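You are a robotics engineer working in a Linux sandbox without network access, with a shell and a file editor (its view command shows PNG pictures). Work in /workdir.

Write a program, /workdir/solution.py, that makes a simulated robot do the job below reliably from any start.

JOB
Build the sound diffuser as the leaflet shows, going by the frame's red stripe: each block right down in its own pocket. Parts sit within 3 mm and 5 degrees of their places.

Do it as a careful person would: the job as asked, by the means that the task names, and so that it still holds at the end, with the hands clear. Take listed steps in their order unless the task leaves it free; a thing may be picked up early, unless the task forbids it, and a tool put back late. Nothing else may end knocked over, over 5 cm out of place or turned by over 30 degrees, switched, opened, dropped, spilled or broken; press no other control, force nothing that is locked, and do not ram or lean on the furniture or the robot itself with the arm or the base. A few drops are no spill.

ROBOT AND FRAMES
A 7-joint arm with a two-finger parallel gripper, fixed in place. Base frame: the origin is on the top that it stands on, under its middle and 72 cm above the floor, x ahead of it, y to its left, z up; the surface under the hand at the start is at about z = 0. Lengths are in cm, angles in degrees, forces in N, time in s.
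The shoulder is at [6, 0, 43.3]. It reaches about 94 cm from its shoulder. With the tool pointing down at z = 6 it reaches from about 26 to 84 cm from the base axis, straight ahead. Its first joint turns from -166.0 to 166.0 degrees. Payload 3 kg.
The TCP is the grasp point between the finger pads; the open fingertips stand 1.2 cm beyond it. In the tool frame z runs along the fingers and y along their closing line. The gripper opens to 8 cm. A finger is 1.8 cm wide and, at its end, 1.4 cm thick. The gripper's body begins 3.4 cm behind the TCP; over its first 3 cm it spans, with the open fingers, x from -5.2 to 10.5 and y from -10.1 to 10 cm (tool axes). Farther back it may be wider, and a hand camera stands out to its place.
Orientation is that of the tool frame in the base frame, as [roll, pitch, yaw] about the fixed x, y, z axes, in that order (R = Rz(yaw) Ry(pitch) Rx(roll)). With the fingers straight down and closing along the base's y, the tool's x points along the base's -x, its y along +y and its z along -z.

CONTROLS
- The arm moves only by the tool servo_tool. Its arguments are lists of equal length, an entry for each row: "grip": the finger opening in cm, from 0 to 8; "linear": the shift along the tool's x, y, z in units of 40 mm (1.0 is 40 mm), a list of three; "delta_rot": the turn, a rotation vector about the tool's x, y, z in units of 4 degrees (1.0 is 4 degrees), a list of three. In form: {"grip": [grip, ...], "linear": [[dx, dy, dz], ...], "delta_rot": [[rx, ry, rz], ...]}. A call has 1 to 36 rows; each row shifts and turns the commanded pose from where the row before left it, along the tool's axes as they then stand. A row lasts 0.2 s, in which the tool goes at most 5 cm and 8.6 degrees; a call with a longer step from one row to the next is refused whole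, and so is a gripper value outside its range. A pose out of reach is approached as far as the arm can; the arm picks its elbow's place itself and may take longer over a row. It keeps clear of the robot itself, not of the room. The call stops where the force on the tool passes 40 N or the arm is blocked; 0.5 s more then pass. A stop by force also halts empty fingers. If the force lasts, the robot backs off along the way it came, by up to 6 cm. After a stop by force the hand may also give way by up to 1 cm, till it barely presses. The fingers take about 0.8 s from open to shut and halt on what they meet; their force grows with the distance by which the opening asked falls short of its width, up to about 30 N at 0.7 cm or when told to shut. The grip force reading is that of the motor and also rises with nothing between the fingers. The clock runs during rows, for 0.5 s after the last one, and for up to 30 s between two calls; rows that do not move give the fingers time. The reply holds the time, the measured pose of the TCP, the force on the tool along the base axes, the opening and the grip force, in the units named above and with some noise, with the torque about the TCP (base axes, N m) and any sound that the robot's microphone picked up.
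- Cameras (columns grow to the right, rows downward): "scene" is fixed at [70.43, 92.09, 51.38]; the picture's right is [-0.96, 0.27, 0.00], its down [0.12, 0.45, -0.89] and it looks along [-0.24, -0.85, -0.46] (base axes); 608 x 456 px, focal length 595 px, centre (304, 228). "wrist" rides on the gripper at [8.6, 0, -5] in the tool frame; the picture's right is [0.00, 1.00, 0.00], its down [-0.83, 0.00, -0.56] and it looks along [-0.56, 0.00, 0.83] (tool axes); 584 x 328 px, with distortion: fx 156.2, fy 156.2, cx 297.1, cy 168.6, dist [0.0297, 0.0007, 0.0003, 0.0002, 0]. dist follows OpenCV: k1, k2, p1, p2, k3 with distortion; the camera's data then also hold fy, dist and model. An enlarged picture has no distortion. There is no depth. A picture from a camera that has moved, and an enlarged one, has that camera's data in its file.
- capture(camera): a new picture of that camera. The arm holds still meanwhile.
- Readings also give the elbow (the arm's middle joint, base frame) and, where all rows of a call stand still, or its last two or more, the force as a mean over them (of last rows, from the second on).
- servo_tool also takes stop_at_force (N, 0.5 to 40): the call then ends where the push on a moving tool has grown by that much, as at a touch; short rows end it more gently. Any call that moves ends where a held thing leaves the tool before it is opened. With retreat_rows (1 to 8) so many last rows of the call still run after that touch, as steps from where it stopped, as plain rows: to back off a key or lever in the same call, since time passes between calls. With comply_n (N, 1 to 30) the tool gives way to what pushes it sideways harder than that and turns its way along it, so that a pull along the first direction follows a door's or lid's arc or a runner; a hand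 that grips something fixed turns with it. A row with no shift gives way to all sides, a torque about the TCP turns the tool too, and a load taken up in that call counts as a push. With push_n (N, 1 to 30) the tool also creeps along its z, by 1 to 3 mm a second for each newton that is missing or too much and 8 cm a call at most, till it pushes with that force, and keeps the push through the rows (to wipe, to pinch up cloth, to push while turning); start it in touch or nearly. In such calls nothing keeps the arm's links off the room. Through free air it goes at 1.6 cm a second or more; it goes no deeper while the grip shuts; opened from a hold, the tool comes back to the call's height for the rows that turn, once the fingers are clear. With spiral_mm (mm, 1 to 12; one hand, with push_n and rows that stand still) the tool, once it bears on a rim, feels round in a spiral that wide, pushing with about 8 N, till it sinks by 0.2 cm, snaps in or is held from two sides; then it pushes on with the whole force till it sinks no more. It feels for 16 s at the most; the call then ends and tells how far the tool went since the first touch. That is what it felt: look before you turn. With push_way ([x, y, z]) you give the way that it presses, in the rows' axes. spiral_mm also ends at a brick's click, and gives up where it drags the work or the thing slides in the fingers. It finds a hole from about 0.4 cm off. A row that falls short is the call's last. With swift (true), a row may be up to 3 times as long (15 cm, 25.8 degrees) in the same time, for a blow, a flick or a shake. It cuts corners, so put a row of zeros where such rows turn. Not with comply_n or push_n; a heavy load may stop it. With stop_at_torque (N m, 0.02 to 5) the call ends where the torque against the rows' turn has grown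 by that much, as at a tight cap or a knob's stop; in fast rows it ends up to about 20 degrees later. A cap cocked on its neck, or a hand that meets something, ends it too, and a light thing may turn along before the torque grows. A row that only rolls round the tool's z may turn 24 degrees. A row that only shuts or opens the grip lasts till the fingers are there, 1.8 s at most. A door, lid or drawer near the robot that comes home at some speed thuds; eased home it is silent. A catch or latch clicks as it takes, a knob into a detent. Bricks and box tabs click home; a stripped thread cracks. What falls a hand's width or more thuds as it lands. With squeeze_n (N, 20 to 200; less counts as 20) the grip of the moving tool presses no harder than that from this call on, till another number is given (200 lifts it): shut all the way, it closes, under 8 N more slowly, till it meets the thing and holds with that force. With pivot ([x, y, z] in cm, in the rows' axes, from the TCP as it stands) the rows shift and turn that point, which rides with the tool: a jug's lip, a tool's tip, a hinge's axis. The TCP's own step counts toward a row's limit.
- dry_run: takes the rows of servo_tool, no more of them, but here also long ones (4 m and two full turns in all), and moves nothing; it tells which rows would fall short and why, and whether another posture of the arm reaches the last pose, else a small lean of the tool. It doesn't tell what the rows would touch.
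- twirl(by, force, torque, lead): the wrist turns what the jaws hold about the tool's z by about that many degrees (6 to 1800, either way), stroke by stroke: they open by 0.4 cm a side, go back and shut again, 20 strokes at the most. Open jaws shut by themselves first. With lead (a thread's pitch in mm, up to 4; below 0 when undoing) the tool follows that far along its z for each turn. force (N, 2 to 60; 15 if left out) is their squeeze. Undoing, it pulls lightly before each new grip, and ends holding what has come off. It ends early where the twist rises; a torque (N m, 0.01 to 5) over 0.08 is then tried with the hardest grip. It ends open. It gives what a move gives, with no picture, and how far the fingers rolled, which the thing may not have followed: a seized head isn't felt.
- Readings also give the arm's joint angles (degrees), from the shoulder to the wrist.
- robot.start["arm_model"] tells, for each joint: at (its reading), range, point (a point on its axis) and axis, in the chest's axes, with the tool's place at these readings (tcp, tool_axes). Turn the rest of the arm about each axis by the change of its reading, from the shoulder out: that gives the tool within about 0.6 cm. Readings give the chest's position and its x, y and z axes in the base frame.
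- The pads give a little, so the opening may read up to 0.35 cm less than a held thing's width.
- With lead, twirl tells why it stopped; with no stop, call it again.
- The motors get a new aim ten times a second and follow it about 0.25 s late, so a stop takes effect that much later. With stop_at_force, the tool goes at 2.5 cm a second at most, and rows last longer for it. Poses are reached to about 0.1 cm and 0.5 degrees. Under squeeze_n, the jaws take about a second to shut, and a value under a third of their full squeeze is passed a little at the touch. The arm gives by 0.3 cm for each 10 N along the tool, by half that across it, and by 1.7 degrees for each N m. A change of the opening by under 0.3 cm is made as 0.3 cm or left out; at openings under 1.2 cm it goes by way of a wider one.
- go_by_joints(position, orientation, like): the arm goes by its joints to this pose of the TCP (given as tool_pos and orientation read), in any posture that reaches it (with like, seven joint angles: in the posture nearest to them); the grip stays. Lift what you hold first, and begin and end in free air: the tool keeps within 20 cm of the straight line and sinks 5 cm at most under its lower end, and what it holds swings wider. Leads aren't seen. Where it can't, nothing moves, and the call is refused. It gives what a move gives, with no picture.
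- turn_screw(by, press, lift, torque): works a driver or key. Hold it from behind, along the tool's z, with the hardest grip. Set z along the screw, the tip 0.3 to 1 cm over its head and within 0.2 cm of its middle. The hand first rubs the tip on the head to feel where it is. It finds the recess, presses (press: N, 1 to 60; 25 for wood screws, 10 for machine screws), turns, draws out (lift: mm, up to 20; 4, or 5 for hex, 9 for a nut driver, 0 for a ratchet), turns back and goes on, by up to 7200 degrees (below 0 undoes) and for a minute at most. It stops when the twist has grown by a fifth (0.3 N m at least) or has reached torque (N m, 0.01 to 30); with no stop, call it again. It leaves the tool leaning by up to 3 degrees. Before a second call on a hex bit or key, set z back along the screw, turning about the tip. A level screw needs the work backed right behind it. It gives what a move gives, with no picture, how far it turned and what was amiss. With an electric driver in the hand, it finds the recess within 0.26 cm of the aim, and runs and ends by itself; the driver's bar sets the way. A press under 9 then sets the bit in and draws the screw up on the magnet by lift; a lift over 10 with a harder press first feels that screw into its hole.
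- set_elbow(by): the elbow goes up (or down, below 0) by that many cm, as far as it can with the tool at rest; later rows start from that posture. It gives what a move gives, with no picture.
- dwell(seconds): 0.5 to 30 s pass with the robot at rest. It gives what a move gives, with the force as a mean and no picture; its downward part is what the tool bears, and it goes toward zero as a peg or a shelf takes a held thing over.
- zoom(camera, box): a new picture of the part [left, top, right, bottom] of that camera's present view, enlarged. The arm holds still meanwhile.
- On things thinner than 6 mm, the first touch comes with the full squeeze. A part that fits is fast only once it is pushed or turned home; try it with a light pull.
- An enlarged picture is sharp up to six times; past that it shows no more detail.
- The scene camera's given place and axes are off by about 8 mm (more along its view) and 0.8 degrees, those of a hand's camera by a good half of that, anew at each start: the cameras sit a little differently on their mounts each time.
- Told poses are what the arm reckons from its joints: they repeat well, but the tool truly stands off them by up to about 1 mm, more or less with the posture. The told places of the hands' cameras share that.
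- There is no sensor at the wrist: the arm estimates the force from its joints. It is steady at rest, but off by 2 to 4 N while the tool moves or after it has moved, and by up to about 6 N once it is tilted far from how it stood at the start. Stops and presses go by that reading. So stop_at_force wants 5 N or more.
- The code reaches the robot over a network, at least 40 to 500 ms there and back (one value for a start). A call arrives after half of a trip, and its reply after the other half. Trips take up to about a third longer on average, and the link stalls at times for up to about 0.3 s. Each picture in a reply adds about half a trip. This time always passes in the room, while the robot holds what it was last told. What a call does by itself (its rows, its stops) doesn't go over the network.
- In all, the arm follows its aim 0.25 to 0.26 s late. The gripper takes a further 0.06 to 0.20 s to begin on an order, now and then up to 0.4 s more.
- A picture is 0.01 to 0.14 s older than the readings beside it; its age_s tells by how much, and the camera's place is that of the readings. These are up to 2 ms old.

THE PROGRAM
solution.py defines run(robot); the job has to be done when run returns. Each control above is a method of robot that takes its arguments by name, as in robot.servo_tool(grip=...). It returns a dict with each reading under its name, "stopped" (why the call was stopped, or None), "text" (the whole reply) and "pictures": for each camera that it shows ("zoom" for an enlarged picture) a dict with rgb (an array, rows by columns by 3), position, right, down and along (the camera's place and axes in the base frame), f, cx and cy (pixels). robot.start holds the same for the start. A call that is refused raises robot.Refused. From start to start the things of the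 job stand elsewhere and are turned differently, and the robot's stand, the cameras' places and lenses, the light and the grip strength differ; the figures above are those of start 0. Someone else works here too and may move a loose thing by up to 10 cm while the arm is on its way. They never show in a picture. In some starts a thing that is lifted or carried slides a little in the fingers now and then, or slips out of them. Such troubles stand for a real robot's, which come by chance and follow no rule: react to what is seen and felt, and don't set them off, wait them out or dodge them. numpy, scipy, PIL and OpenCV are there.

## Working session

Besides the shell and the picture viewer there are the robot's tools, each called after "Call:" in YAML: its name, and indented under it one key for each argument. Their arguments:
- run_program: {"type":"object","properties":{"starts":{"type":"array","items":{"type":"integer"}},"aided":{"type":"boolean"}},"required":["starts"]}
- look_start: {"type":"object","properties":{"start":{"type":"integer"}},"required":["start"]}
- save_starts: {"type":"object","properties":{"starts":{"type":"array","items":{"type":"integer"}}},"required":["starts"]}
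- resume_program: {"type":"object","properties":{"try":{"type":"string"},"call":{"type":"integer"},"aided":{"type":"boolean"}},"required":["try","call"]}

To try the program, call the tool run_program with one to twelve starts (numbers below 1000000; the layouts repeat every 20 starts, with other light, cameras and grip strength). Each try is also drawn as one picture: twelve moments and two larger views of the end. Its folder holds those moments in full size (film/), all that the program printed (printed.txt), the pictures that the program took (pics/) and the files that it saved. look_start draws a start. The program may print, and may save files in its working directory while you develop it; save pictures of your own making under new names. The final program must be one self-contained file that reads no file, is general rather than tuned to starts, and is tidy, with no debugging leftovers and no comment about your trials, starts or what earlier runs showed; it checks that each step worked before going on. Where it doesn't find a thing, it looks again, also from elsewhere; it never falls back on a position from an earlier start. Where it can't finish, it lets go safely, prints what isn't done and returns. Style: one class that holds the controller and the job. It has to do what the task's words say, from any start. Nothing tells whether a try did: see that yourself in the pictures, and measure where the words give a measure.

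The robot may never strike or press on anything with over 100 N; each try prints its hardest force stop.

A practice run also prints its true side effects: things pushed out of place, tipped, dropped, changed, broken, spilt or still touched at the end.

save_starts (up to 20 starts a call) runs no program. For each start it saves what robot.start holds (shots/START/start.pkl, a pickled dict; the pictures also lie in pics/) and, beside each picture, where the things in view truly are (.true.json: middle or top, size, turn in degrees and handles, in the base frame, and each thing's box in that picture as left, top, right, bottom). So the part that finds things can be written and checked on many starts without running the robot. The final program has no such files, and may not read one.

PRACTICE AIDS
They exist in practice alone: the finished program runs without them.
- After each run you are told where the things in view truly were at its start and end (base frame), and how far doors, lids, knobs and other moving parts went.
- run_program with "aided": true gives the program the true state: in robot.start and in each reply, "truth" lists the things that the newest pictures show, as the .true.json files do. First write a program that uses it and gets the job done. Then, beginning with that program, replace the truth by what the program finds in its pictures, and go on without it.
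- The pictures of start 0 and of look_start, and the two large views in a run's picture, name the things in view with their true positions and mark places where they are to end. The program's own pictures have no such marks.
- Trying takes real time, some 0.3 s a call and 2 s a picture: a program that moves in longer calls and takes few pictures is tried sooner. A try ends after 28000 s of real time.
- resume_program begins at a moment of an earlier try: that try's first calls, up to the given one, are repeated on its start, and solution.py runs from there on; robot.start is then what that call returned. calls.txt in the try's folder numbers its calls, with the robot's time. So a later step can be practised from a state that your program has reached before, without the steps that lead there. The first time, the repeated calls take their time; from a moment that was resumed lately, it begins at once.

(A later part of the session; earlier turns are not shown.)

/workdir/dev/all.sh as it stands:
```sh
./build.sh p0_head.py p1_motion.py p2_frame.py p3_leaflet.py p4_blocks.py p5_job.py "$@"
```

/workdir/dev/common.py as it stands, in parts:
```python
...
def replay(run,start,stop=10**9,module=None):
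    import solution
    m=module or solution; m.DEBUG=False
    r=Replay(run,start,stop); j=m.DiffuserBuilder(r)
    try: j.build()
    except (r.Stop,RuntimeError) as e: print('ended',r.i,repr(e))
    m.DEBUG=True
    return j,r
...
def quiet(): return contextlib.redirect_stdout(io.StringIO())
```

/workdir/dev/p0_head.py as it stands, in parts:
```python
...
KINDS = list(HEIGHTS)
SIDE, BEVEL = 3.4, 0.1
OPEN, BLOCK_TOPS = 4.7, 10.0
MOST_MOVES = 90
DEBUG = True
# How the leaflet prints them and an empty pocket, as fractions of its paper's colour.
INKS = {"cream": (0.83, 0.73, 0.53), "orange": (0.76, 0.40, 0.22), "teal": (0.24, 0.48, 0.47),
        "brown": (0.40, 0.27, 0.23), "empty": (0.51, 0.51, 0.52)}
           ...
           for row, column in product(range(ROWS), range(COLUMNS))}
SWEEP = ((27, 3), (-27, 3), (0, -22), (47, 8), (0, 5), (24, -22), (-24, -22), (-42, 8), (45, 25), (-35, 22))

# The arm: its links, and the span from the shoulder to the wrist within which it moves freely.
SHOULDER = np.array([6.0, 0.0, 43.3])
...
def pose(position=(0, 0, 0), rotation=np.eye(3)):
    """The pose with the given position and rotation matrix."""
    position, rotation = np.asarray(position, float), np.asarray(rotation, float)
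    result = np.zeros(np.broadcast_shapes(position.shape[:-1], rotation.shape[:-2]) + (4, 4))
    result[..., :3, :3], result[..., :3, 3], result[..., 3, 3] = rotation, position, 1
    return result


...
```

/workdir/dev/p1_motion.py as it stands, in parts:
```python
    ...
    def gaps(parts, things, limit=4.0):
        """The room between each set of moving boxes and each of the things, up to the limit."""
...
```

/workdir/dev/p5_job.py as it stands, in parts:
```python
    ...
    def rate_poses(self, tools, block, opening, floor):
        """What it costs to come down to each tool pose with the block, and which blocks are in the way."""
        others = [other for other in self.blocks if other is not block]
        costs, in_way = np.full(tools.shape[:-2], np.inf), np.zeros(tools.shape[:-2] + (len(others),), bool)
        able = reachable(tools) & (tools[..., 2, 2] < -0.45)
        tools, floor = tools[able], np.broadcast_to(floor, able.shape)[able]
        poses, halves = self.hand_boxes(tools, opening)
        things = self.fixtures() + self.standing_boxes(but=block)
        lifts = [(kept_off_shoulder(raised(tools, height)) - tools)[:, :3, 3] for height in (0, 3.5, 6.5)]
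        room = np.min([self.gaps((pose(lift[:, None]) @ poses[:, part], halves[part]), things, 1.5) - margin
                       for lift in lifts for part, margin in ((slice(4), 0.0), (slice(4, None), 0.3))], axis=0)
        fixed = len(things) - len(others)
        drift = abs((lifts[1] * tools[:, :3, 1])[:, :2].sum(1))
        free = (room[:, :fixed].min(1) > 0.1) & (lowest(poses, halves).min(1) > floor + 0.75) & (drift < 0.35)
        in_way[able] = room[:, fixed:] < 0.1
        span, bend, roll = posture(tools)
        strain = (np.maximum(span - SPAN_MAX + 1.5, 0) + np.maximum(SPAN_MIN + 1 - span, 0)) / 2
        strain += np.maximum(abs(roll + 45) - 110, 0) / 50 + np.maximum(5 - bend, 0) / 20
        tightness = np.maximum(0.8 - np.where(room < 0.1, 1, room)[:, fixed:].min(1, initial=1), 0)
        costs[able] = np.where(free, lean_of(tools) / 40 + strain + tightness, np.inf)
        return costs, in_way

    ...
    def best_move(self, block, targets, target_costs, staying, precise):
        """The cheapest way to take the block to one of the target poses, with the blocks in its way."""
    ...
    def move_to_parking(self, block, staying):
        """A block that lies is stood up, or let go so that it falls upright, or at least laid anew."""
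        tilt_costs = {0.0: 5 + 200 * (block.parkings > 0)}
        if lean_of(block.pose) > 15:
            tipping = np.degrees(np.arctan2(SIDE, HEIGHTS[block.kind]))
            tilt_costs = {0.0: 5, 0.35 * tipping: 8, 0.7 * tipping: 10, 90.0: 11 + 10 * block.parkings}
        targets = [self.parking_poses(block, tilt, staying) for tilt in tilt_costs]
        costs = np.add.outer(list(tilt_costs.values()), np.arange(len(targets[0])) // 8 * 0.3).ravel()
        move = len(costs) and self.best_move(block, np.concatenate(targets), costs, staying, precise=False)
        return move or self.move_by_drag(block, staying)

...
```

```bash
cd /workdir/dev; python - <<'E'
def sub(f,a,b,n=1):
    s=open(f).read(); assert s.count(a)>=1,(f,a); 
    if n==1: assert s.count(a)==1,(f,a,s.count(a))
    open(f,'w').write(s.replace(a,b))
P0,P1,P2,P3,P4,P5='p0_head.py p1_motion.py p2_frame.py p3_leaflet.py p4_blocks.py p5_job.py'.split()
sub(P0,'''SIDE, BEVEL = 3.4, 0.1
OPEN, BLOCK_TOPS = 4.7, 10.0
MOST_MOVES = 90
DEBUG = True
# How the leaflet prints them and''','''SIDE, BEVEL = 3.4, 0.1
# The opening with which the fingers come down round a block, and a height above every block.
OPEN, BLOCK_TOPS = 4.7, 10.0
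MOST_MOVES = 90
DEBUG = True
# How the leaflet prints the blocks and''')
sub(P0,'''SWEEP = (''','''# The spots round the frame at which the camera searches for blocks.
SWEEP = (''')
sub(P0,'# The arm: its links, and the span from the shoulder to the wrist within which it moves freely.',
 '# The arm: its links, the span from the shoulder to the wrist within which it moves freely, and its stand.')
sub(P5,'''        room = np.min([self.gaps((pose(lift[:, None]) @ poses[:, part], halves[part]), things, 1.5) - margin
                       for lift in lifts for part, margin in ((slice(4), 0.0), (slice(4, None), 0.3))], axis=0)
''','''        fingers_and_hand = ((slice(4), 0.0), (slice(4, None), 0.3))
        room = np.min([self.gaps((pose(lift[:, None]) @ poses[:, part], halves[part]), things, 1.5) - margin
                       for lift in lifts for part, margin in fingers_and_hand], axis=0)
''')
sub(P5,'''        move = len(costs) and self.best_move(block, np.concatenate(targets), costs, staying, precise=False)
''','''        move = None
        if len(costs):
            move = self.best_move(block, np.concatenate(targets), costs, staying, precise=False)
''')
E
./final.sh; python lint.py | grep -v undefined; ./all.sh rec.py; python - <<'E'
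from common import *
import time
for s in (41,49):
    t=time.time()
    with quiet(): j,r=replay(16,s,stop=60)
    print(s,r.i,time.time()-t,len(j.blocks))
E
python test_drop.py 2 5 0.2 | cut -c1-200
```

```text
unused top run
no doc __init__
no doc measure
41 60 17.761571168899536 19
49 60 16.421825885772705 19
2 40 drops 8 54 s 0 pushes 
3 38 drops 6 44 s 0 pushes t(53,40)>0|-0/-0:1.0 b(46,33)>0|-0/-0:0.0 b(31,29)>0|-0/-0:0.5 b(40,-11)>0|0/-0:0.5 b(74,46)P0|-20/-20:6.9! STUCK
4 31 drops 3 21 s 0 pushes 
```

```bash
cd /workdir/dev; python show.py 3
```

```text
3 brown[80.2 49.2  2.9]L None
3 brown[80.2 49.2  2.9]L None
```

View /workdir/dev/z.png

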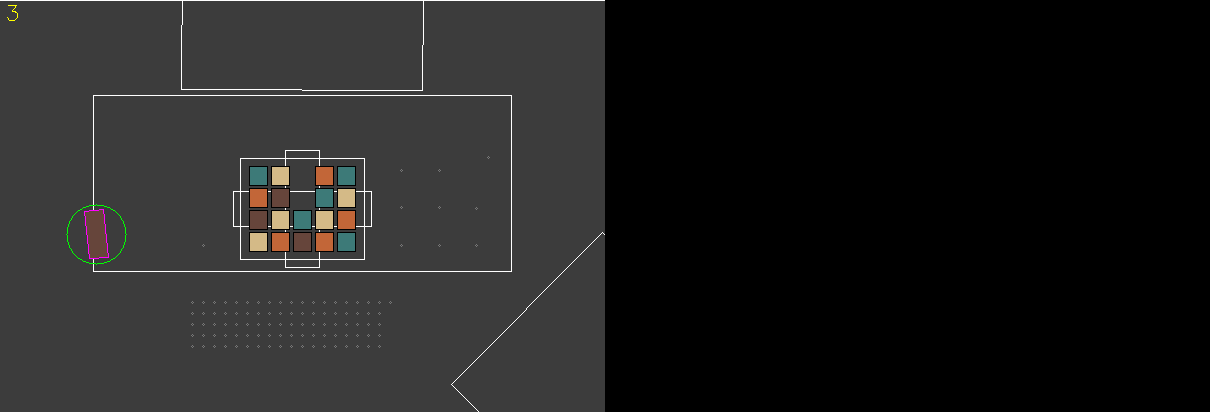

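Call:
run_program:
  starts: [42,43,44,47,48,58]

```text
start 42: the program ran to its end; ended at 2007 s after 973 calls; force stops 0; side effects: none; picture: runs/017_start42/film.png
truly, at the start (base frame, cm): teal diffuser block middle [79.3, 22.5, 4.5], turned -140.0 degrees; cream diffuser block middle [44.3, -3.0, 2.5], turned -133.0 degrees; brown diffuser block middle [69.7, 32.1, 5.5], turned -137.0 degrees; orange diffuser block middle [79.3, 32.1, 3.5], turned -130.0 degrees; teal diffuser block middle [69.7, 41.7, 4.5], turned -134.0 degrees; orange diffuser block middle [34.6, -3.0, 3.5], turned -138.0 degrees; brown diffuser block middle [40.7, -12.5, 5.5], turned -20.0 degrees; teal diffuser block middle [44.3, 6.6, 4.5], turned -135.0 degrees; cream diffuser block middle [34.6, 6.6, 2.5], turned -139.0 degrees; brown diffuser block middle [74.5, 46.5, 5.5], turned -132.0 degrees; cream diffuser block middle [74.5, 36.9, 2.5], turned -136.0 degrees; teal diffuser block middle [49.1, 1.8, 4.5], turned -140.0 degrees; cream diffuser block middle [39.5, 11.5, 2.5], turned -133.0 degrees; orange diffuser block middle [29.8, 1.8, 3.5], turned -137.0 degrees; cream diffuser block middle [74.5, 27.3, 2.5], turned -130.0 degrees; orange diffuser block middle [64.9, 36.9, 3.5], turned -134.0 degrees
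truly, at the end (base frame, cm): teal diffuser block middle [66.9, 20.9, 5.4], turned 45.0 degrees; cream diffuser block middle [64.0, 18.0, 3.4], turned -135.0 degrees; brown diffuser block middle [40.6, 38.5, 4.3], turned -135.0 degrees; orange diffuser block middle [49.9, 20.9, 4.4], turned -135.0 degrees; teal diffuser block middle [55.6, 20.9, 5.4], turned -135.0 degrees; orange diffuser block middle [49.8, 15.2, 4.4], turned 135.0 degrees; brown diffuser block middle [39.3, 25.9, 4.3], turned 45.0 degrees; teal diffuser block middle [55.5, 9.5, 5.4], turned -135.0 degrees; cream diffuser block middle [52.7, 18.0, 3.4], turned -135.0 degrees; brown diffuser block middle [74.5, 46.5, 5.5], turned -132.0 degrees; cream diffuser block middle [58.4, 29.3, 3.4], turned -135.0 degrees; teal diffuser block middle [55.5, 15.2, 5.4], turned -135.0 degrees; cream diffuser block middle [58.4, 23.7, 3.4], turned -135.0 degrees; orange diffuser block middle [55.6, 26.5, 4.4], turned 135.0 degrees; cream diffuser block middle [52.7, 12.4, 3.4], turned -135.0 degrees; orange diffuser block middle [64.0, 23.7, 4.4], turned -135.0 degrees
33 moves, 5 slips, 14 inserts; Not finished: the last blocks cannot be found or reached. Not in place: brown in row 1, column 3; brown in row 2, column 2; brown in row 3, column 1; brown in row 4, column 3; teal in row 4, column 5.

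start 43: the program ran to its end; ended at 1074 s after 422 calls; force stops 0; side effects: none; picture: runs/017_start43/film.png
truly, at the start (base frame, cm): teal diffuser block middle [79.3, 22.5, 4.5], turned -140.0 degrees; cream diffuser block middle [44.3, -3.0, 2.5], turned -133.0 degrees; brown diffuser block middle [69.7, 32.1, 5.5], turned -137.0 degrees; orange diffuser block middle [79.3, 32.1, 3.5], turned -130.0 degrees; teal diffuser block middle [69.7, 41.7, 4.5], turned -134.0 degrees; orange diffuser block middle [34.6, -3.0, 3.5], turned -138.0 degrees; brown diffuser block middle [39.6, -10.9, 5.5], turned 94.0 degrees; teal diffuser block middle [44.3, 6.6, 4.5], turned -135.0 degrees; cream diffuser block middle [34.6, 6.6, 2.5], turned -139.0 degrees; brown diffuser block middle [74.5, 46.5, 5.5], turned -132.0 degrees; cream diffuser block middle [74.5, 36.9, 2.5], turned -136.0 degrees; teal diffuser block middle [49.1, 1.8, 4.5], turned -140.0 degrees; cream diffuser block middle [39.5, 11.5, 2.5], turned -133.0 degrees; orange diffuser block middle [29.8, 1.8, 3.5], turned -137.0 degrees; cream diffuser block middle [74.5, 27.3, 2.5], turned -130.0 degrees; orange diffuser block middle [64.9, 36.9, 3.5], turned -134.0 degrees
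truly, at the end (base frame, cm): teal diffuser block middle [66.8, 21.1, 5.4], turned 136.0 degrees; cream diffuser block middle [64.0, 18.2, 3.4], turned -134.0 degrees; brown diffuser block middle [52.6, 23.6, 6.4], turned -134.0 degrees; orange diffuser block middle [55.3, 26.6, 4.4], turned -134.0 degrees; teal diffuser block middle [55.5, 20.9, 5.4], turned -134.0 degrees; orange diffuser block middle [63.9, 23.9, 4.4], turned -134.0 degrees; brown diffuser block middle [61.0, 26.7, 6.4], turned 136.0 degrees; teal diffuser block middle [55.7, 9.6, 5.4], turned -134.0 degrees; cream diffuser block middle [52.6, 18.0, 3.4], turned -134.0 degrees; brown diffuser block middle [61.2, 15.4, 6.4], turned -134.0 degrees; cream diffuser block middle [52.7, 12.4, 3.4], turned 136.0 degrees; teal diffuser block middle [55.5, 15.3, 5.4], turned -134.0 degrees; cream diffuser block middle [58.2, 23.8, 3.4], turned -134.0 degrees; orange diffuser block middle [49.9, 15.1, 4.4], turned -134.0 degrees; cream diffuser block middle [58.1, 29.4, 3.4], turned -44.0 degrees; orange diffuser block middle [49.8, 20.8, 4.4], turned -135.0 degrees
29 moves, 0 slips, 19 inserts; The diffuser is built.

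start 44: the program ran to its end; ended at 853 s after 393 calls; force stops 0; side effects: none; picture: runs/017_start44/film.png
truly, at the start (base frame, cm): teal diffuser block middle [79.3, 22.5, 4.5], turned -140.0 degrees; cream diffuser block middle [44.3, -3.0, 2.5], turned -133.0 degrees; brown diffuser block middle [69.7, 32.1, 5.5], turned -137.0 degrees; orange diffuser block middle [79.3, 32.1, 3.5], turned -130.0 degrees; teal diffuser block middle [69.7, 41.7, 4.5], turned -134.0 degrees; orange diffuser block middle [34.6, -3.0, 3.5], turned -138.0 degrees; brown diffuser block middle [38.8, -14.1, 5.5], turned 65.0 degrees; teal diffuser block middle [44.3, 6.6, 4.5], turned -135.0 degrees; cream diffuser block middle [34.6, 6.6, 2.5], turned -139.0 degrees; brown diffuser block middle [74.5, 46.5, 5.5], turned -132.0 degrees; cream diffuser block middle [74.5, 36.9, 2.5], turned -136.0 degrees; teal diffuser block middle [49.1, 1.8, 4.5], turned -140.0 degrees; cream diffuser block middle [39.5, 11.5, 2.5], turned -133.0 degrees; orange diffuser block middle [29.8, 1.8, 3.5], turned -137.0 degrees; cream diffuser block middle [74.5, 27.3, 2.5], turned -130.0 degrees; orange diffuser block middle [64.9, 36.9, 3.5], turned -134.0 degrees
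truly, at the end (base frame, cm): teal diffuser block middle [66.8, 20.7, 5.4], turned 135.0 degrees; cream diffuser block middle [52.7, 12.2, 3.4], turned -134.0 degrees; brown diffuser block middle [52.7, 23.6, 6.4], turned -135.0 degrees; orange diffuser block middle [55.4, 26.4, 4.4], turned -135.0 degrees; teal diffuser block middle [55.5, 20.7, 5.4], turned -135.0 degrees; orange diffuser block middle [63.9, 23.6, 4.4], turned -135.0 degrees; brown diffuser block middle [61.2, 20.7, 6.4], turned 135.0 degrees; teal diffuser block middle [55.5, 15.0, 5.4], turned -134.0 degrees; cream diffuser block middle [63.9, 17.9, 3.4], turned -135.0 degrees; brown diffuser block middle [61.2, 15.1, 6.4], turned -135.0 degrees; cream diffuser block middle [58.3, 29.2, 3.4], turned -135.0 degrees; teal diffuser block middle [55.5, 9.4, 5.4], turned -135.0 degrees; cream diffuser block middle [58.3, 23.6, 3.4], turned -135.0 degrees; orange diffuser block middle [49.8, 15.1, 4.4], turned -135.0 degrees; cream diffuser block middle [52.6, 17.9, 3.4], turned -135.0 degrees; orange diffuser block middle [49.9, 20.7, 4.4], turned -135.0 degrees
27 moves, 0 slips, 19 inserts; The diffuser is built.

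start 47: the program ran to its end; ended at 1142 s after 471 calls; force stops 0; side effects: none; picture: runs/017_start47/film.png
truly, at the start (base frame, cm): teal diffuser block middle [79.3, 22.5, 4.5], turned -140.0 degrees; cream diffuser block middle [44.3, -3.0, 2.5], turned -133.0 degrees; brown diffuser block middle [69.7, 32.1, 5.5], turned -137.0 degrees; orange diffuser block middle [79.3, 32.1, 3.5], turned -130.0 degrees; teal diffuser block middle [69.5, 43.1, 4.5], turned 66.0 degrees; orange diffuser block middle [34.6, -3.0, 3.5], turned -138.0 degrees; brown diffuser block middle [38.0, -14.0, 5.5], turned 86.0 degrees; teal diffuser block middle [44.3, 6.6, 4.5], turned -135.0 degrees; cream diffuser block middle [34.6, 6.6, 2.5], turned -139.0 degrees; brown diffuser block middle [74.5, 46.5, 5.5], turned -132.0 degrees; cream diffuser block middle [74.5, 36.9, 2.5], turned -136.0 degrees; teal diffuser block middle [49.1, 1.8, 4.5], turned -140.0 degrees; cream diffuser block middle [39.5, 11.5, 2.5], turned -133.0 degrees; orange diffuser block middle [29.8, 1.8, 3.5], turned -137.0 degrees; cream diffuser block middle [74.5, 27.3, 2.5], turned -130.0 degrees; orange diffuser block middle [64.9, 36.9, 3.5], turned -134.0 degrees
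truly, at the end (base frame, cm): teal diffuser block middle [55.4, 20.9, 5.4], turned -135.0 degrees; cream diffuser block middle [52.6, 12.4, 3.4], turned -135.0 degrees; brown diffuser block middle [61.1, 20.9, 6.4], turned -135.0 degrees; orange diffuser block middle [55.5, 26.6, 4.4], turned -135.0 degrees; teal diffuser block middle [55.4, 9.6, 5.4], turned 45.0 degrees; orange diffuser block middle [49.8, 20.9, 4.4], turned -135.0 degrees; brown diffuser block middle [61.1, 26.5, 6.4], turned 135.0 degrees; teal diffuser block middle [66.7, 20.9, 5.4], turned -135.0 degrees; cream diffuser block middle [52.7, 18.0, 3.4], turned -135.0 degrees; brown diffuser block middle [61.1, 15.2, 6.4], turned -135.0 degrees; cream diffuser block middle [58.3, 29.4, 3.4], turned -135.0 degrees; teal diffuser block middle [55.5, 15.3, 5.4], turned -135.0 degrees; cream diffuser block middle [63.9, 18.0, 3.4], turned -135.0 degrees; orange diffuser block middle [49.8, 15.2, 4.4], turned -135.0 degrees; cream diffuser block middle [58.3, 23.7, 3.4], turned -135.0 degrees; orange diffuser block middle [63.9, 23.7, 4.4], turned -135.0 degrees
31 moves, 3 slips, 19 inserts; The diffuser is built.

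start 48: the program ran to its end; ended at 859 s after 410 calls; force stops 0; side effects: none; picture: runs/017_start48/film.png
truly, at the start (base frame, cm): teal diffuser block middle [79.3, 22.5, 4.5], turned -140.0 degrees; cream diffuser block middle [44.3, -3.0, 2.5], turned -133.0 degrees; brown diffuser block middle [69.7, 32.1, 5.5], turned -137.0 degrees; orange diffuser block middle [79.3, 32.1, 3.5], turned -130.0 degrees; teal diffuser block middle [69.7, 41.7, 4.5], turned -134.0 degrees; orange diffuser block middle [34.6, -3.0, 3.5], turned -138.0 degrees; brown diffuser block middle [37.6, -12.0, 5.5], turned 122.0 degrees; teal diffuser block middle [44.3, 6.6, 4.5], turned -135.0 degrees; cream diffuser block middle [34.6, 6.6, 2.5], turned -139.0 degrees; brown diffuser block middle [74.5, 46.5, 5.5], turned -132.0 degrees; cream diffuser block middle [74.5, 36.9, 2.5], turned -136.0 degrees; teal diffuser block middle [49.1, 1.8, 4.5], turned -140.0 degrees; cream diffuser block middle [39.5, 11.5, 2.5], turned -133.0 degrees; orange diffuser block middle [29.8, 1.8, 3.5], turned -137.0 degrees; cream diffuser block middle [74.5, 27.3, 2.5], turned -130.0 degrees; orange diffuser block middle [64.9, 36.9, 3.5], turned -134.0 degrees
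truly, at the end (base frame, cm): teal diffuser block middle [66.8, 20.8, 5.4], turned -135.0 degrees; cream diffuser block middle [64.0, 18.0, 3.4], turned -135.0 degrees; brown diffuser block middle [52.7, 23.6, 6.4], turned -135.0 degrees; orange diffuser block middle [55.5, 26.4, 4.4], turned -135.0 degrees; teal diffuser block middle [55.6, 20.7, 5.4], turned -135.0 degrees; orange diffuser block middle [64.0, 23.6, 4.4], turned -135.0 degrees; brown diffuser block middle [61.2, 15.1, 6.4], turned 135.0 degrees; teal diffuser block middle [55.5, 9.5, 5.4], turned -135.0 degrees; cream diffuser block middle [52.7, 17.9, 3.4], turned -135.0 degrees; brown diffuser block middle [61.2, 20.7, 6.4], turned 135.0 degrees; teal diffuser block middle [55.5, 15.2, 5.4], turned -135.0 degrees; cream diffuser block middle [58.3, 23.5, 3.4], turned -135.0 degrees; orange diffuser block middle [49.9, 15.1, 4.4], turned -135.0 degrees; cream diffuser block middle [58.4, 29.2, 3.4], turned -45.0 degrees; orange diffuser block middle [49.9, 20.8, 4.4], turned -135.0 degrees; brown diffuser block middle [61.2, 26.4, 6.4], turned 135.0 degrees
28 moves, 0 slips, 19 inserts; The diffuser is built.

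start 58: the program ran to its end; ended at 1350 s after 593 calls; force stops 0; side effects: none; picture: runs/017_start58/film.png
truly, at the start (base frame, cm): teal diffuser block middle [79.3, 22.5, 4.5], turned -140.0 degrees; cream diffuser block middle [44.3, -3.0, 2.5], turned -133.0 degrees; brown diffuser block middle [69.7, 32.1, 5.5], turned -137.0 degrees; orange diffuser block middle [79.3, 32.1, 3.5], turned -130.0 degrees; teal diffuser block middle [70.1, 42.9, 4.5], turned 91.0 degrees; orange diffuser block middle [34.6, -3.0, 3.5], turned -138.0 degrees; brown diffuser block middle [33.5, -23.0, 2.2], turned 145.0 degrees; teal diffuser block middle [44.3, 6.6, 4.5], turned -135.0 degrees; cream diffuser block middle [34.6, 6.6, 2.5], turned -139.0 degrees; brown diffuser block middle [74.5, 46.5, 5.5], turned -132.0 degrees; cream diffuser block middle [74.5, 36.9, 2.5], turned -136.0 degrees; teal diffuser block middle [51.6, -0.3, 4.5], turned -61.0 degrees; cream diffuser block middle [39.5, 11.5, 2.5], turned -133.0 degrees; orange diffuser block middle [29.8, 1.8, 3.5], turned -137.0 degrees; cream diffuser block middle [74.5, 27.3, 2.5], turned -130.0 degrees; orange diffuser block middle [64.9, 36.9, 3.5], turned -134.0 degrees
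truly, at the end (base frame, cm): teal diffuser block middle [55.5, 20.7, 5.4], turned -135.0 degrees; cream diffuser block middle [64.1, 18.0, 3.4], turned -135.0 degrees; brown diffuser block middle [52.7, 23.6, 6.4], turned -135.0 degrees; orange diffuser block middle [49.9, 20.8, 4.4], turned -45.0 degrees; teal diffuser block middle [55.5, 9.4, 5.4], turned 45.0 degrees; orange diffuser block middle [58.3, 12.3, 4.4], turned -135.0 degrees; brown diffuser block middle [61.2, 20.8, 6.4], turned 135.0 degrees; teal diffuser block middle [66.8, 20.8, 5.4], turned -135.0 degrees; cream diffuser block middle [52.7, 18.0, 3.4], turned -135.0 degrees; brown diffuser block middle [61.2, 15.1, 6.4], turned -135.0 degrees; cream diffuser block middle [52.7, 12.2, 3.4], turned 135.0 degrees; teal diffuser block middle [55.6, 15.2, 5.4], turned -45.0 degrees; cream diffuser block middle [58.4, 23.6, 3.4], turned -135.0 degrees; orange diffuser block middle [64.0, 23.6, 4.4], turned -135.0 degrees; cream diffuser block middle [58.3, 29.2, 3.4], turned -135.0 degrees; orange diffuser block middle [55.5, 26.4, 4.4], turned -45.0 degrees
39 moves, 6 slips, 19 inserts; The diffuser is built.
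```

```bash
cd /workdir/dev; python odd.py 017_start42 | cut -c1-200 | head -120; echo; grep -n " move " ../runs/017_start42/debug.txt | tail -16 | cut -c1-160
```

```text
== 017_start42
281.4 move teal [79.4 22.6  4.4] to [37.8 35.8  3.3] lean [-0. -0.] cost 5.1
  refit orange [65.5 37.8  3.5] [0.6  0.87 0.02]
  found teal [60.56 34.87  2.92] 90.0
606.6 move orange [29.8  2.   3.6] to (3, 1) lean [10. 10.] cost 2.4
  found orange [35.75  5.02  2.92] 90.0
638.4 move teal [44.4  6.9  4.5] to [46.3 33.   3.3] lean [ 0. -0.] cost 5.4
  found teal [42.03 10.61  2.92] 90.0
743.7 move orange [35.8  5.   2.9] to [29.4 27.3  2.3] lean [-30.  60.] cost 8.8
  park False [ 0.13 -0.    3.49] [-1.2, 0.3, -1.0]
1191.5 move teal [39.5 11.6  4.5] to (3, 4) lean [-0. -0.] cost 1.6
Not finished: the last blocks cannot be found or reached. Not in place: brown in row 1, column 3; brown in row 2, column 2; brown in row 3, column 1; 

131:638.4 move teal [44.4  6.9  4.5] to [46.3 33.   3.3] lean [ 0. -0.] cost 5.4
138:672.3 move teal [49.1  1.9  4.5] to [46.3 33.   3.3] lean [ 0. -0.] cost 5.1
144:708.7 move teal [42.  10.6  2.9] to [54.8 50.   1.7] lean [-0. -0.] cost 31.8
150:743.7 move orange [35.8  5.   2.9] to [29.4 27.3  2.3] lean [-30.  60.] cost 8.8
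159:795.4 move orange [27.8 28.6  2.4] to (3, 1) lean [-0. -0.] cost 1.7
166:828.2 move teal [46.2 33.   3.3] to (0, 4) lean [-0. -0.] cost 0.1
172:861.5 move teal [43.9 40.3  3.3] to (1, 3) lean [-0.  0.] cost 0.0
179:903.8 move teal [37.9 35.9  3.3] to (2, 2) lean [-0. -0.] cost 0.1
186:941.3 move teal [54.8 49.9  1.9] to [37.8 35.8  3.7] lean [-15.  56.] cost 12.2
193:993.6 move teal [37.8 36.9  3.3] to (0, 4) lean [-0. -0.] cost 0.4
200:1029.1 move brown [53.4 40.1  4.4] to [40.7 38.6  4.3] lean [-0. -0.] cost 205.0
206:1058.5 move teal [60.6 34.9  2.9] to [57.6 44.3  3.3] lean [ 45. -45.] cost 8.4
212:1094.3 move teal [57.6 44.4  3.3] to (0, 0) lean [-0. -0.] cost 0.1
220:1127.0 move brown [79.3 41.8  5.5] to [50.6 37.2  4.3] lean [-20. -20.] cost 8.2
226:1157.4 move teal [84.2 37.   4.5] to [39.4 11.6  4.6] lean [-45. -45.] cost 9.3
232:1191.5 move teal [39.5 11.6  4.5] to (3, 4) lean [-0. -0.] cost 1.6
```

View /workdir/runs/017_start42/film.png

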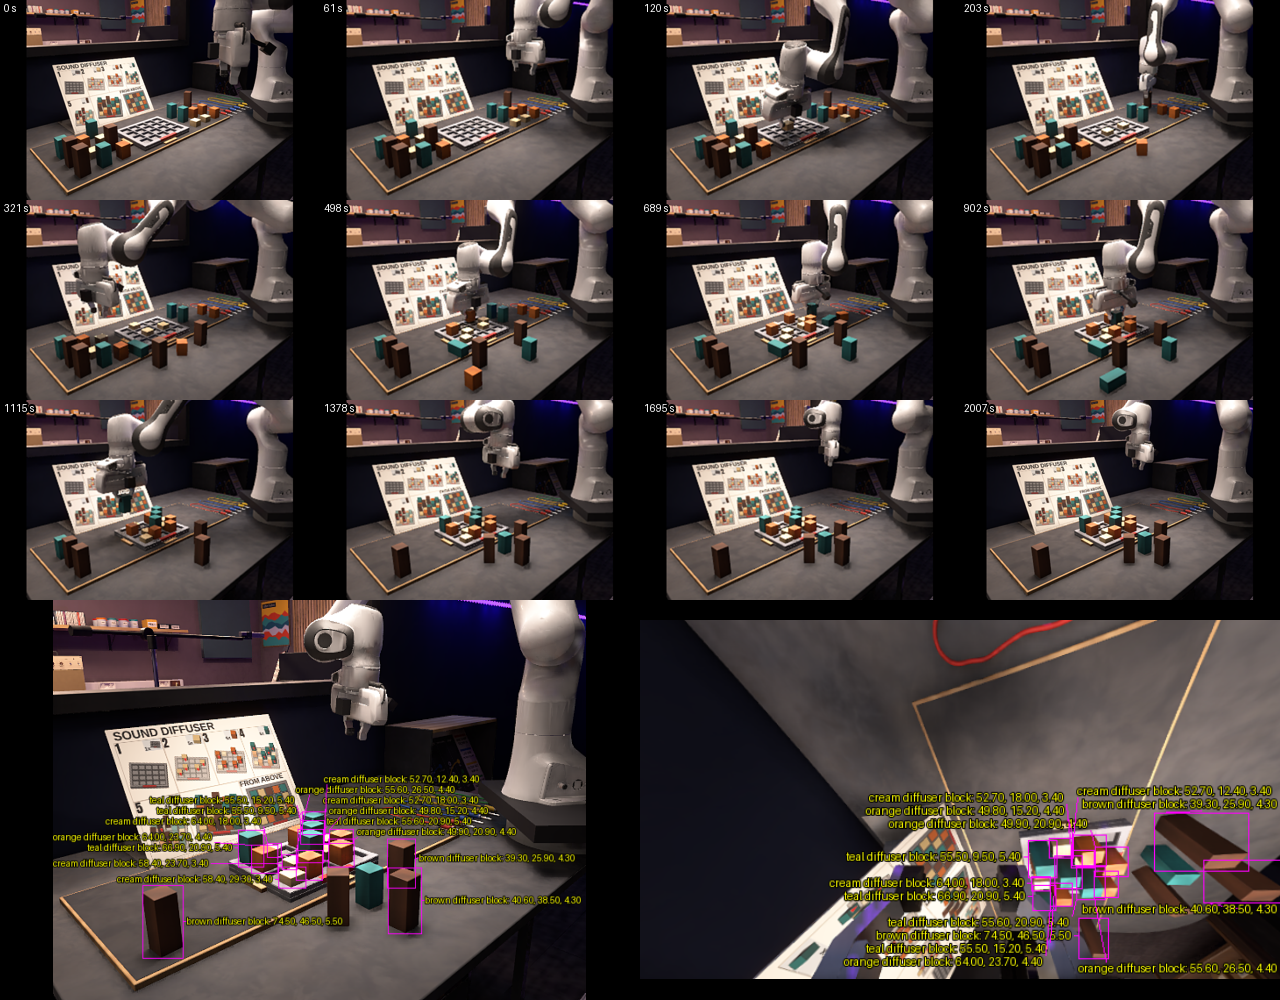

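```bash
cd /workdir/dev; sed -n '160,400p' ../runs/017_start42/debug.txt | grep -v elbow | cut -c1-190 | head -150
```

```text
  refined [-0.06  0.   -0.01] 0.91 []
  down False [-0.03  0.05 -0.1 ] [0.1 0.  0.1]
  in hand [-0.05 -0.03 -0.05] [-0.  -0.1 -0. ] [0.77 0.77]
  frame [56.99 19.5 ] -134.94 0.97
  insert [ 0.07  0.01 -0.01] [1.4, 0.6, 0.8] [-0.18, 0.07, 0.31] True
  left [ 0.   -0.01  0.03] 0.89
828.2 move teal [46.2 33.   3.3] to (0, 4) lean [-0. -0.] cost 0.1
  refined [-0.01 -0.05 -0.  ] 0.95 []
  down False [ 0.01  0.   -0.09] [ 0.2  0.1 -0.3]
  there? orange [49.9 21.   4.4] 0.5 0.94
  guess teal 0.96 [43.94 40.3   3.33] 0.0 0.92 1.33
  found teal [43.94 40.3   3.33] 0.0
861.5 move teal [43.9 40.3  3.3] to (1, 3) lean [-0.  0.] cost 0.0
  refined [ 0.08  0.02 -0.  ] 1.0 []
  down False [-0.02  0.01 -0.13] [ 0.2 -0.1 -0.1]
  in hand [ 0.03 -0.01 -0.  ] [ 0.1  0.8 -0. ] [0.96 0.96]
  frame [56.98 19.55] -134.88 0.91
  insert [ 0.03 -0.03 -0.  ] [4.6, -1.4, 1.2] [-0.04, 0.4, 0.16] True
  left [-0.01  0.02 -0.04] 1.0
903.8 move teal [37.9 35.9  3.3] to (2, 2) lean [-0. -0.] cost 0.1
  refined [ 0.   -0.02 -0.01] 1.0 []
  down False [0.   0.01 0.07] [ 0.1 -0.1 -0.2]
  in hand [ 0.01 -0.03  0.09] [ 0.  -0.3 -0.1] [0.98 0.98]
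  frame [56.98 19.48] -134.89 0.93
  insert [ 0.03 -0.01  0.04] [2.9, -2.5, 0.1] [0.08, 0.22, -0.03] True
  left [ 0.01  0.03 -0.  ] 0.98
941.3 move teal [54.8 49.9  1.9] to [37.8 35.8  3.7] lean [-15.  56.] cost 12.2
  refined [-0.06  0.01 -0.01] 0.96 []
  down False [-0.07 -0.07  0.07] [-0.3  0.3  0.1]
  in hand [ 0.18 -0.02 -0.12] [0.  0.4 0.2] [0.97 0.97]
  park True [-0.04  0.02 -0.05] [2.2, -0.9, -1.2]
  guess teal 0.96 [37.77 36.91  3.29] 0.0 0.94 1.34
  found teal [37.77 36.91  3.29] 0.0
993.6 move teal [37.8 36.9  3.3] to (0, 4) lean [-0. -0.] cost 0.4
  refined [-0.04  0.04  0.  ] 1.0 []
  down False [-0.03 -0.    0.04] [-0.  -0.2 -0.2]
  in hand [ 0.06 -0.02  0.07] [0.1 0.3 0.1] [0.98 0.98]
  frame [56.96 19.53] -134.9 0.96
  insert [ 0.03 -0.03  0.01] [3.0, -2.4, 0.2] [0.09, 0.03, 0.01] True
  left [ 0.03 -0.04 -0.05] 0.98
1029.1 move brown [53.4 40.1  4.4] to [40.7 38.6  4.3] lean [-0. -0.] cost 205.0
  refined [-0.01 -0.04 -0.01] 0.98 []
  down False [ 0.02 -0.05 -0.06] [0.  0.  0.3]
  in hand [-0.02 -0.02 -0.03] [-0.   0.3  0. ] [0.8 0.8]
  park True [-0.05  0.01  0.01] [1.4, -1.4, -0.1]
  left [-0.08 -0.01 -0.01] 1.0
1058.5 move teal [60.6 34.9  2.9] to [57.6 44.3  3.3] lean [ 45. -45.] cost 8.4
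  refined [ 0.02 -0.16 -0.  ] 0.72 []
  down False [-0.02 -0.03 -0.01] [ 0.  -0.2 -0.1]
  in hand [ 0.05 -0.04 -0.02] [-0.2 -0.2 -0.1] [0.99 0.99]
  park True [0.02 0.07 0.03] [4.3, -2.4, 1.4]
  left [-0.04  0.04  0.01] 1.0
1094.3 move teal [57.6 44.4  3.3] to (0, 0) lean [-0. -0.] cost 0.1
  refined [ 0.04 -0.03 -0.01] 1.0 []
  down False [-0.01 -0.09 -0.01] [-0.2  0.  -0.2]
  in hand [-0.   -0.02  0.04] [ 0.2 -0.5 -0.1] [0.99 0.99]
  frame [56.96 19.47] -134.75 0.96
  insert [0.02 0.03 0.05] [2.4, -2.4, -1.6] [0.06, 0.09, 0.2] True
  left [ 0.02  0.   -0.04] 1.0
1127.0 move brown [79.3 41.8  5.5] to [50.6 37.2  4.3] lean [-20. -20.] cost 8.2
  refined [ 0.02 -0.04  0.  ] 0.93 []
  down False [ 0.02 -0.06 -0.03] [-0.1  0.  -0.2]
  in hand [-0.05 -0.03  0.03] [ 0.  -0.4  0.1] [0.99 0.99]
  park True [-0.    0.04  0.03] [2.2, -0.7, 0.4]
  left [-0.    0.06  0.01] 1.0
1157.4 move teal [84.2 37.   4.5] to [39.4 11.6  4.6] lean [-45. -45.] cost 9.3
  refined [-0.03 -0.1  -0.01] 0.98 []
  down False [ 0.07 -0.02  0.15] [-0.1 -0.1 -0.4]
  in hand [-0.08 -0.03 -0.01] [-0.1  0.1 -0.1] [0.99 0.99]
  park True [ 0.02 -0.02 -0.04] [4.5, -0.9, 2.7]
  left [ 0.04 -0.03 -0.05] 1.0
1191.5 move teal [39.5 11.6  4.5] to (3, 4) lean [-0. -0.] cost 1.6
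  refined [ 0.02  0.06 -0.01] 1.0 []
  down False [-0.03  0.03  0.02] [-0.3  0.1 -0.1]
  there? orange [49.9 15.3  4.4] 0.42 0.62
  there? orange [49.9 15.3  4.4] 0.48 0.62
  there? orange [49.9 15.3  4.4] 0.49 0.62
  there? orange [49.9 15.3  4.4] 0.48 0.62
Not finished: the last blocks cannot be found or reached. Not in place: brown in row 1, column 3; brown in row 2, column 2; brown in row 3, column 1; brown in row 4, column 3; teal in row 4,
```

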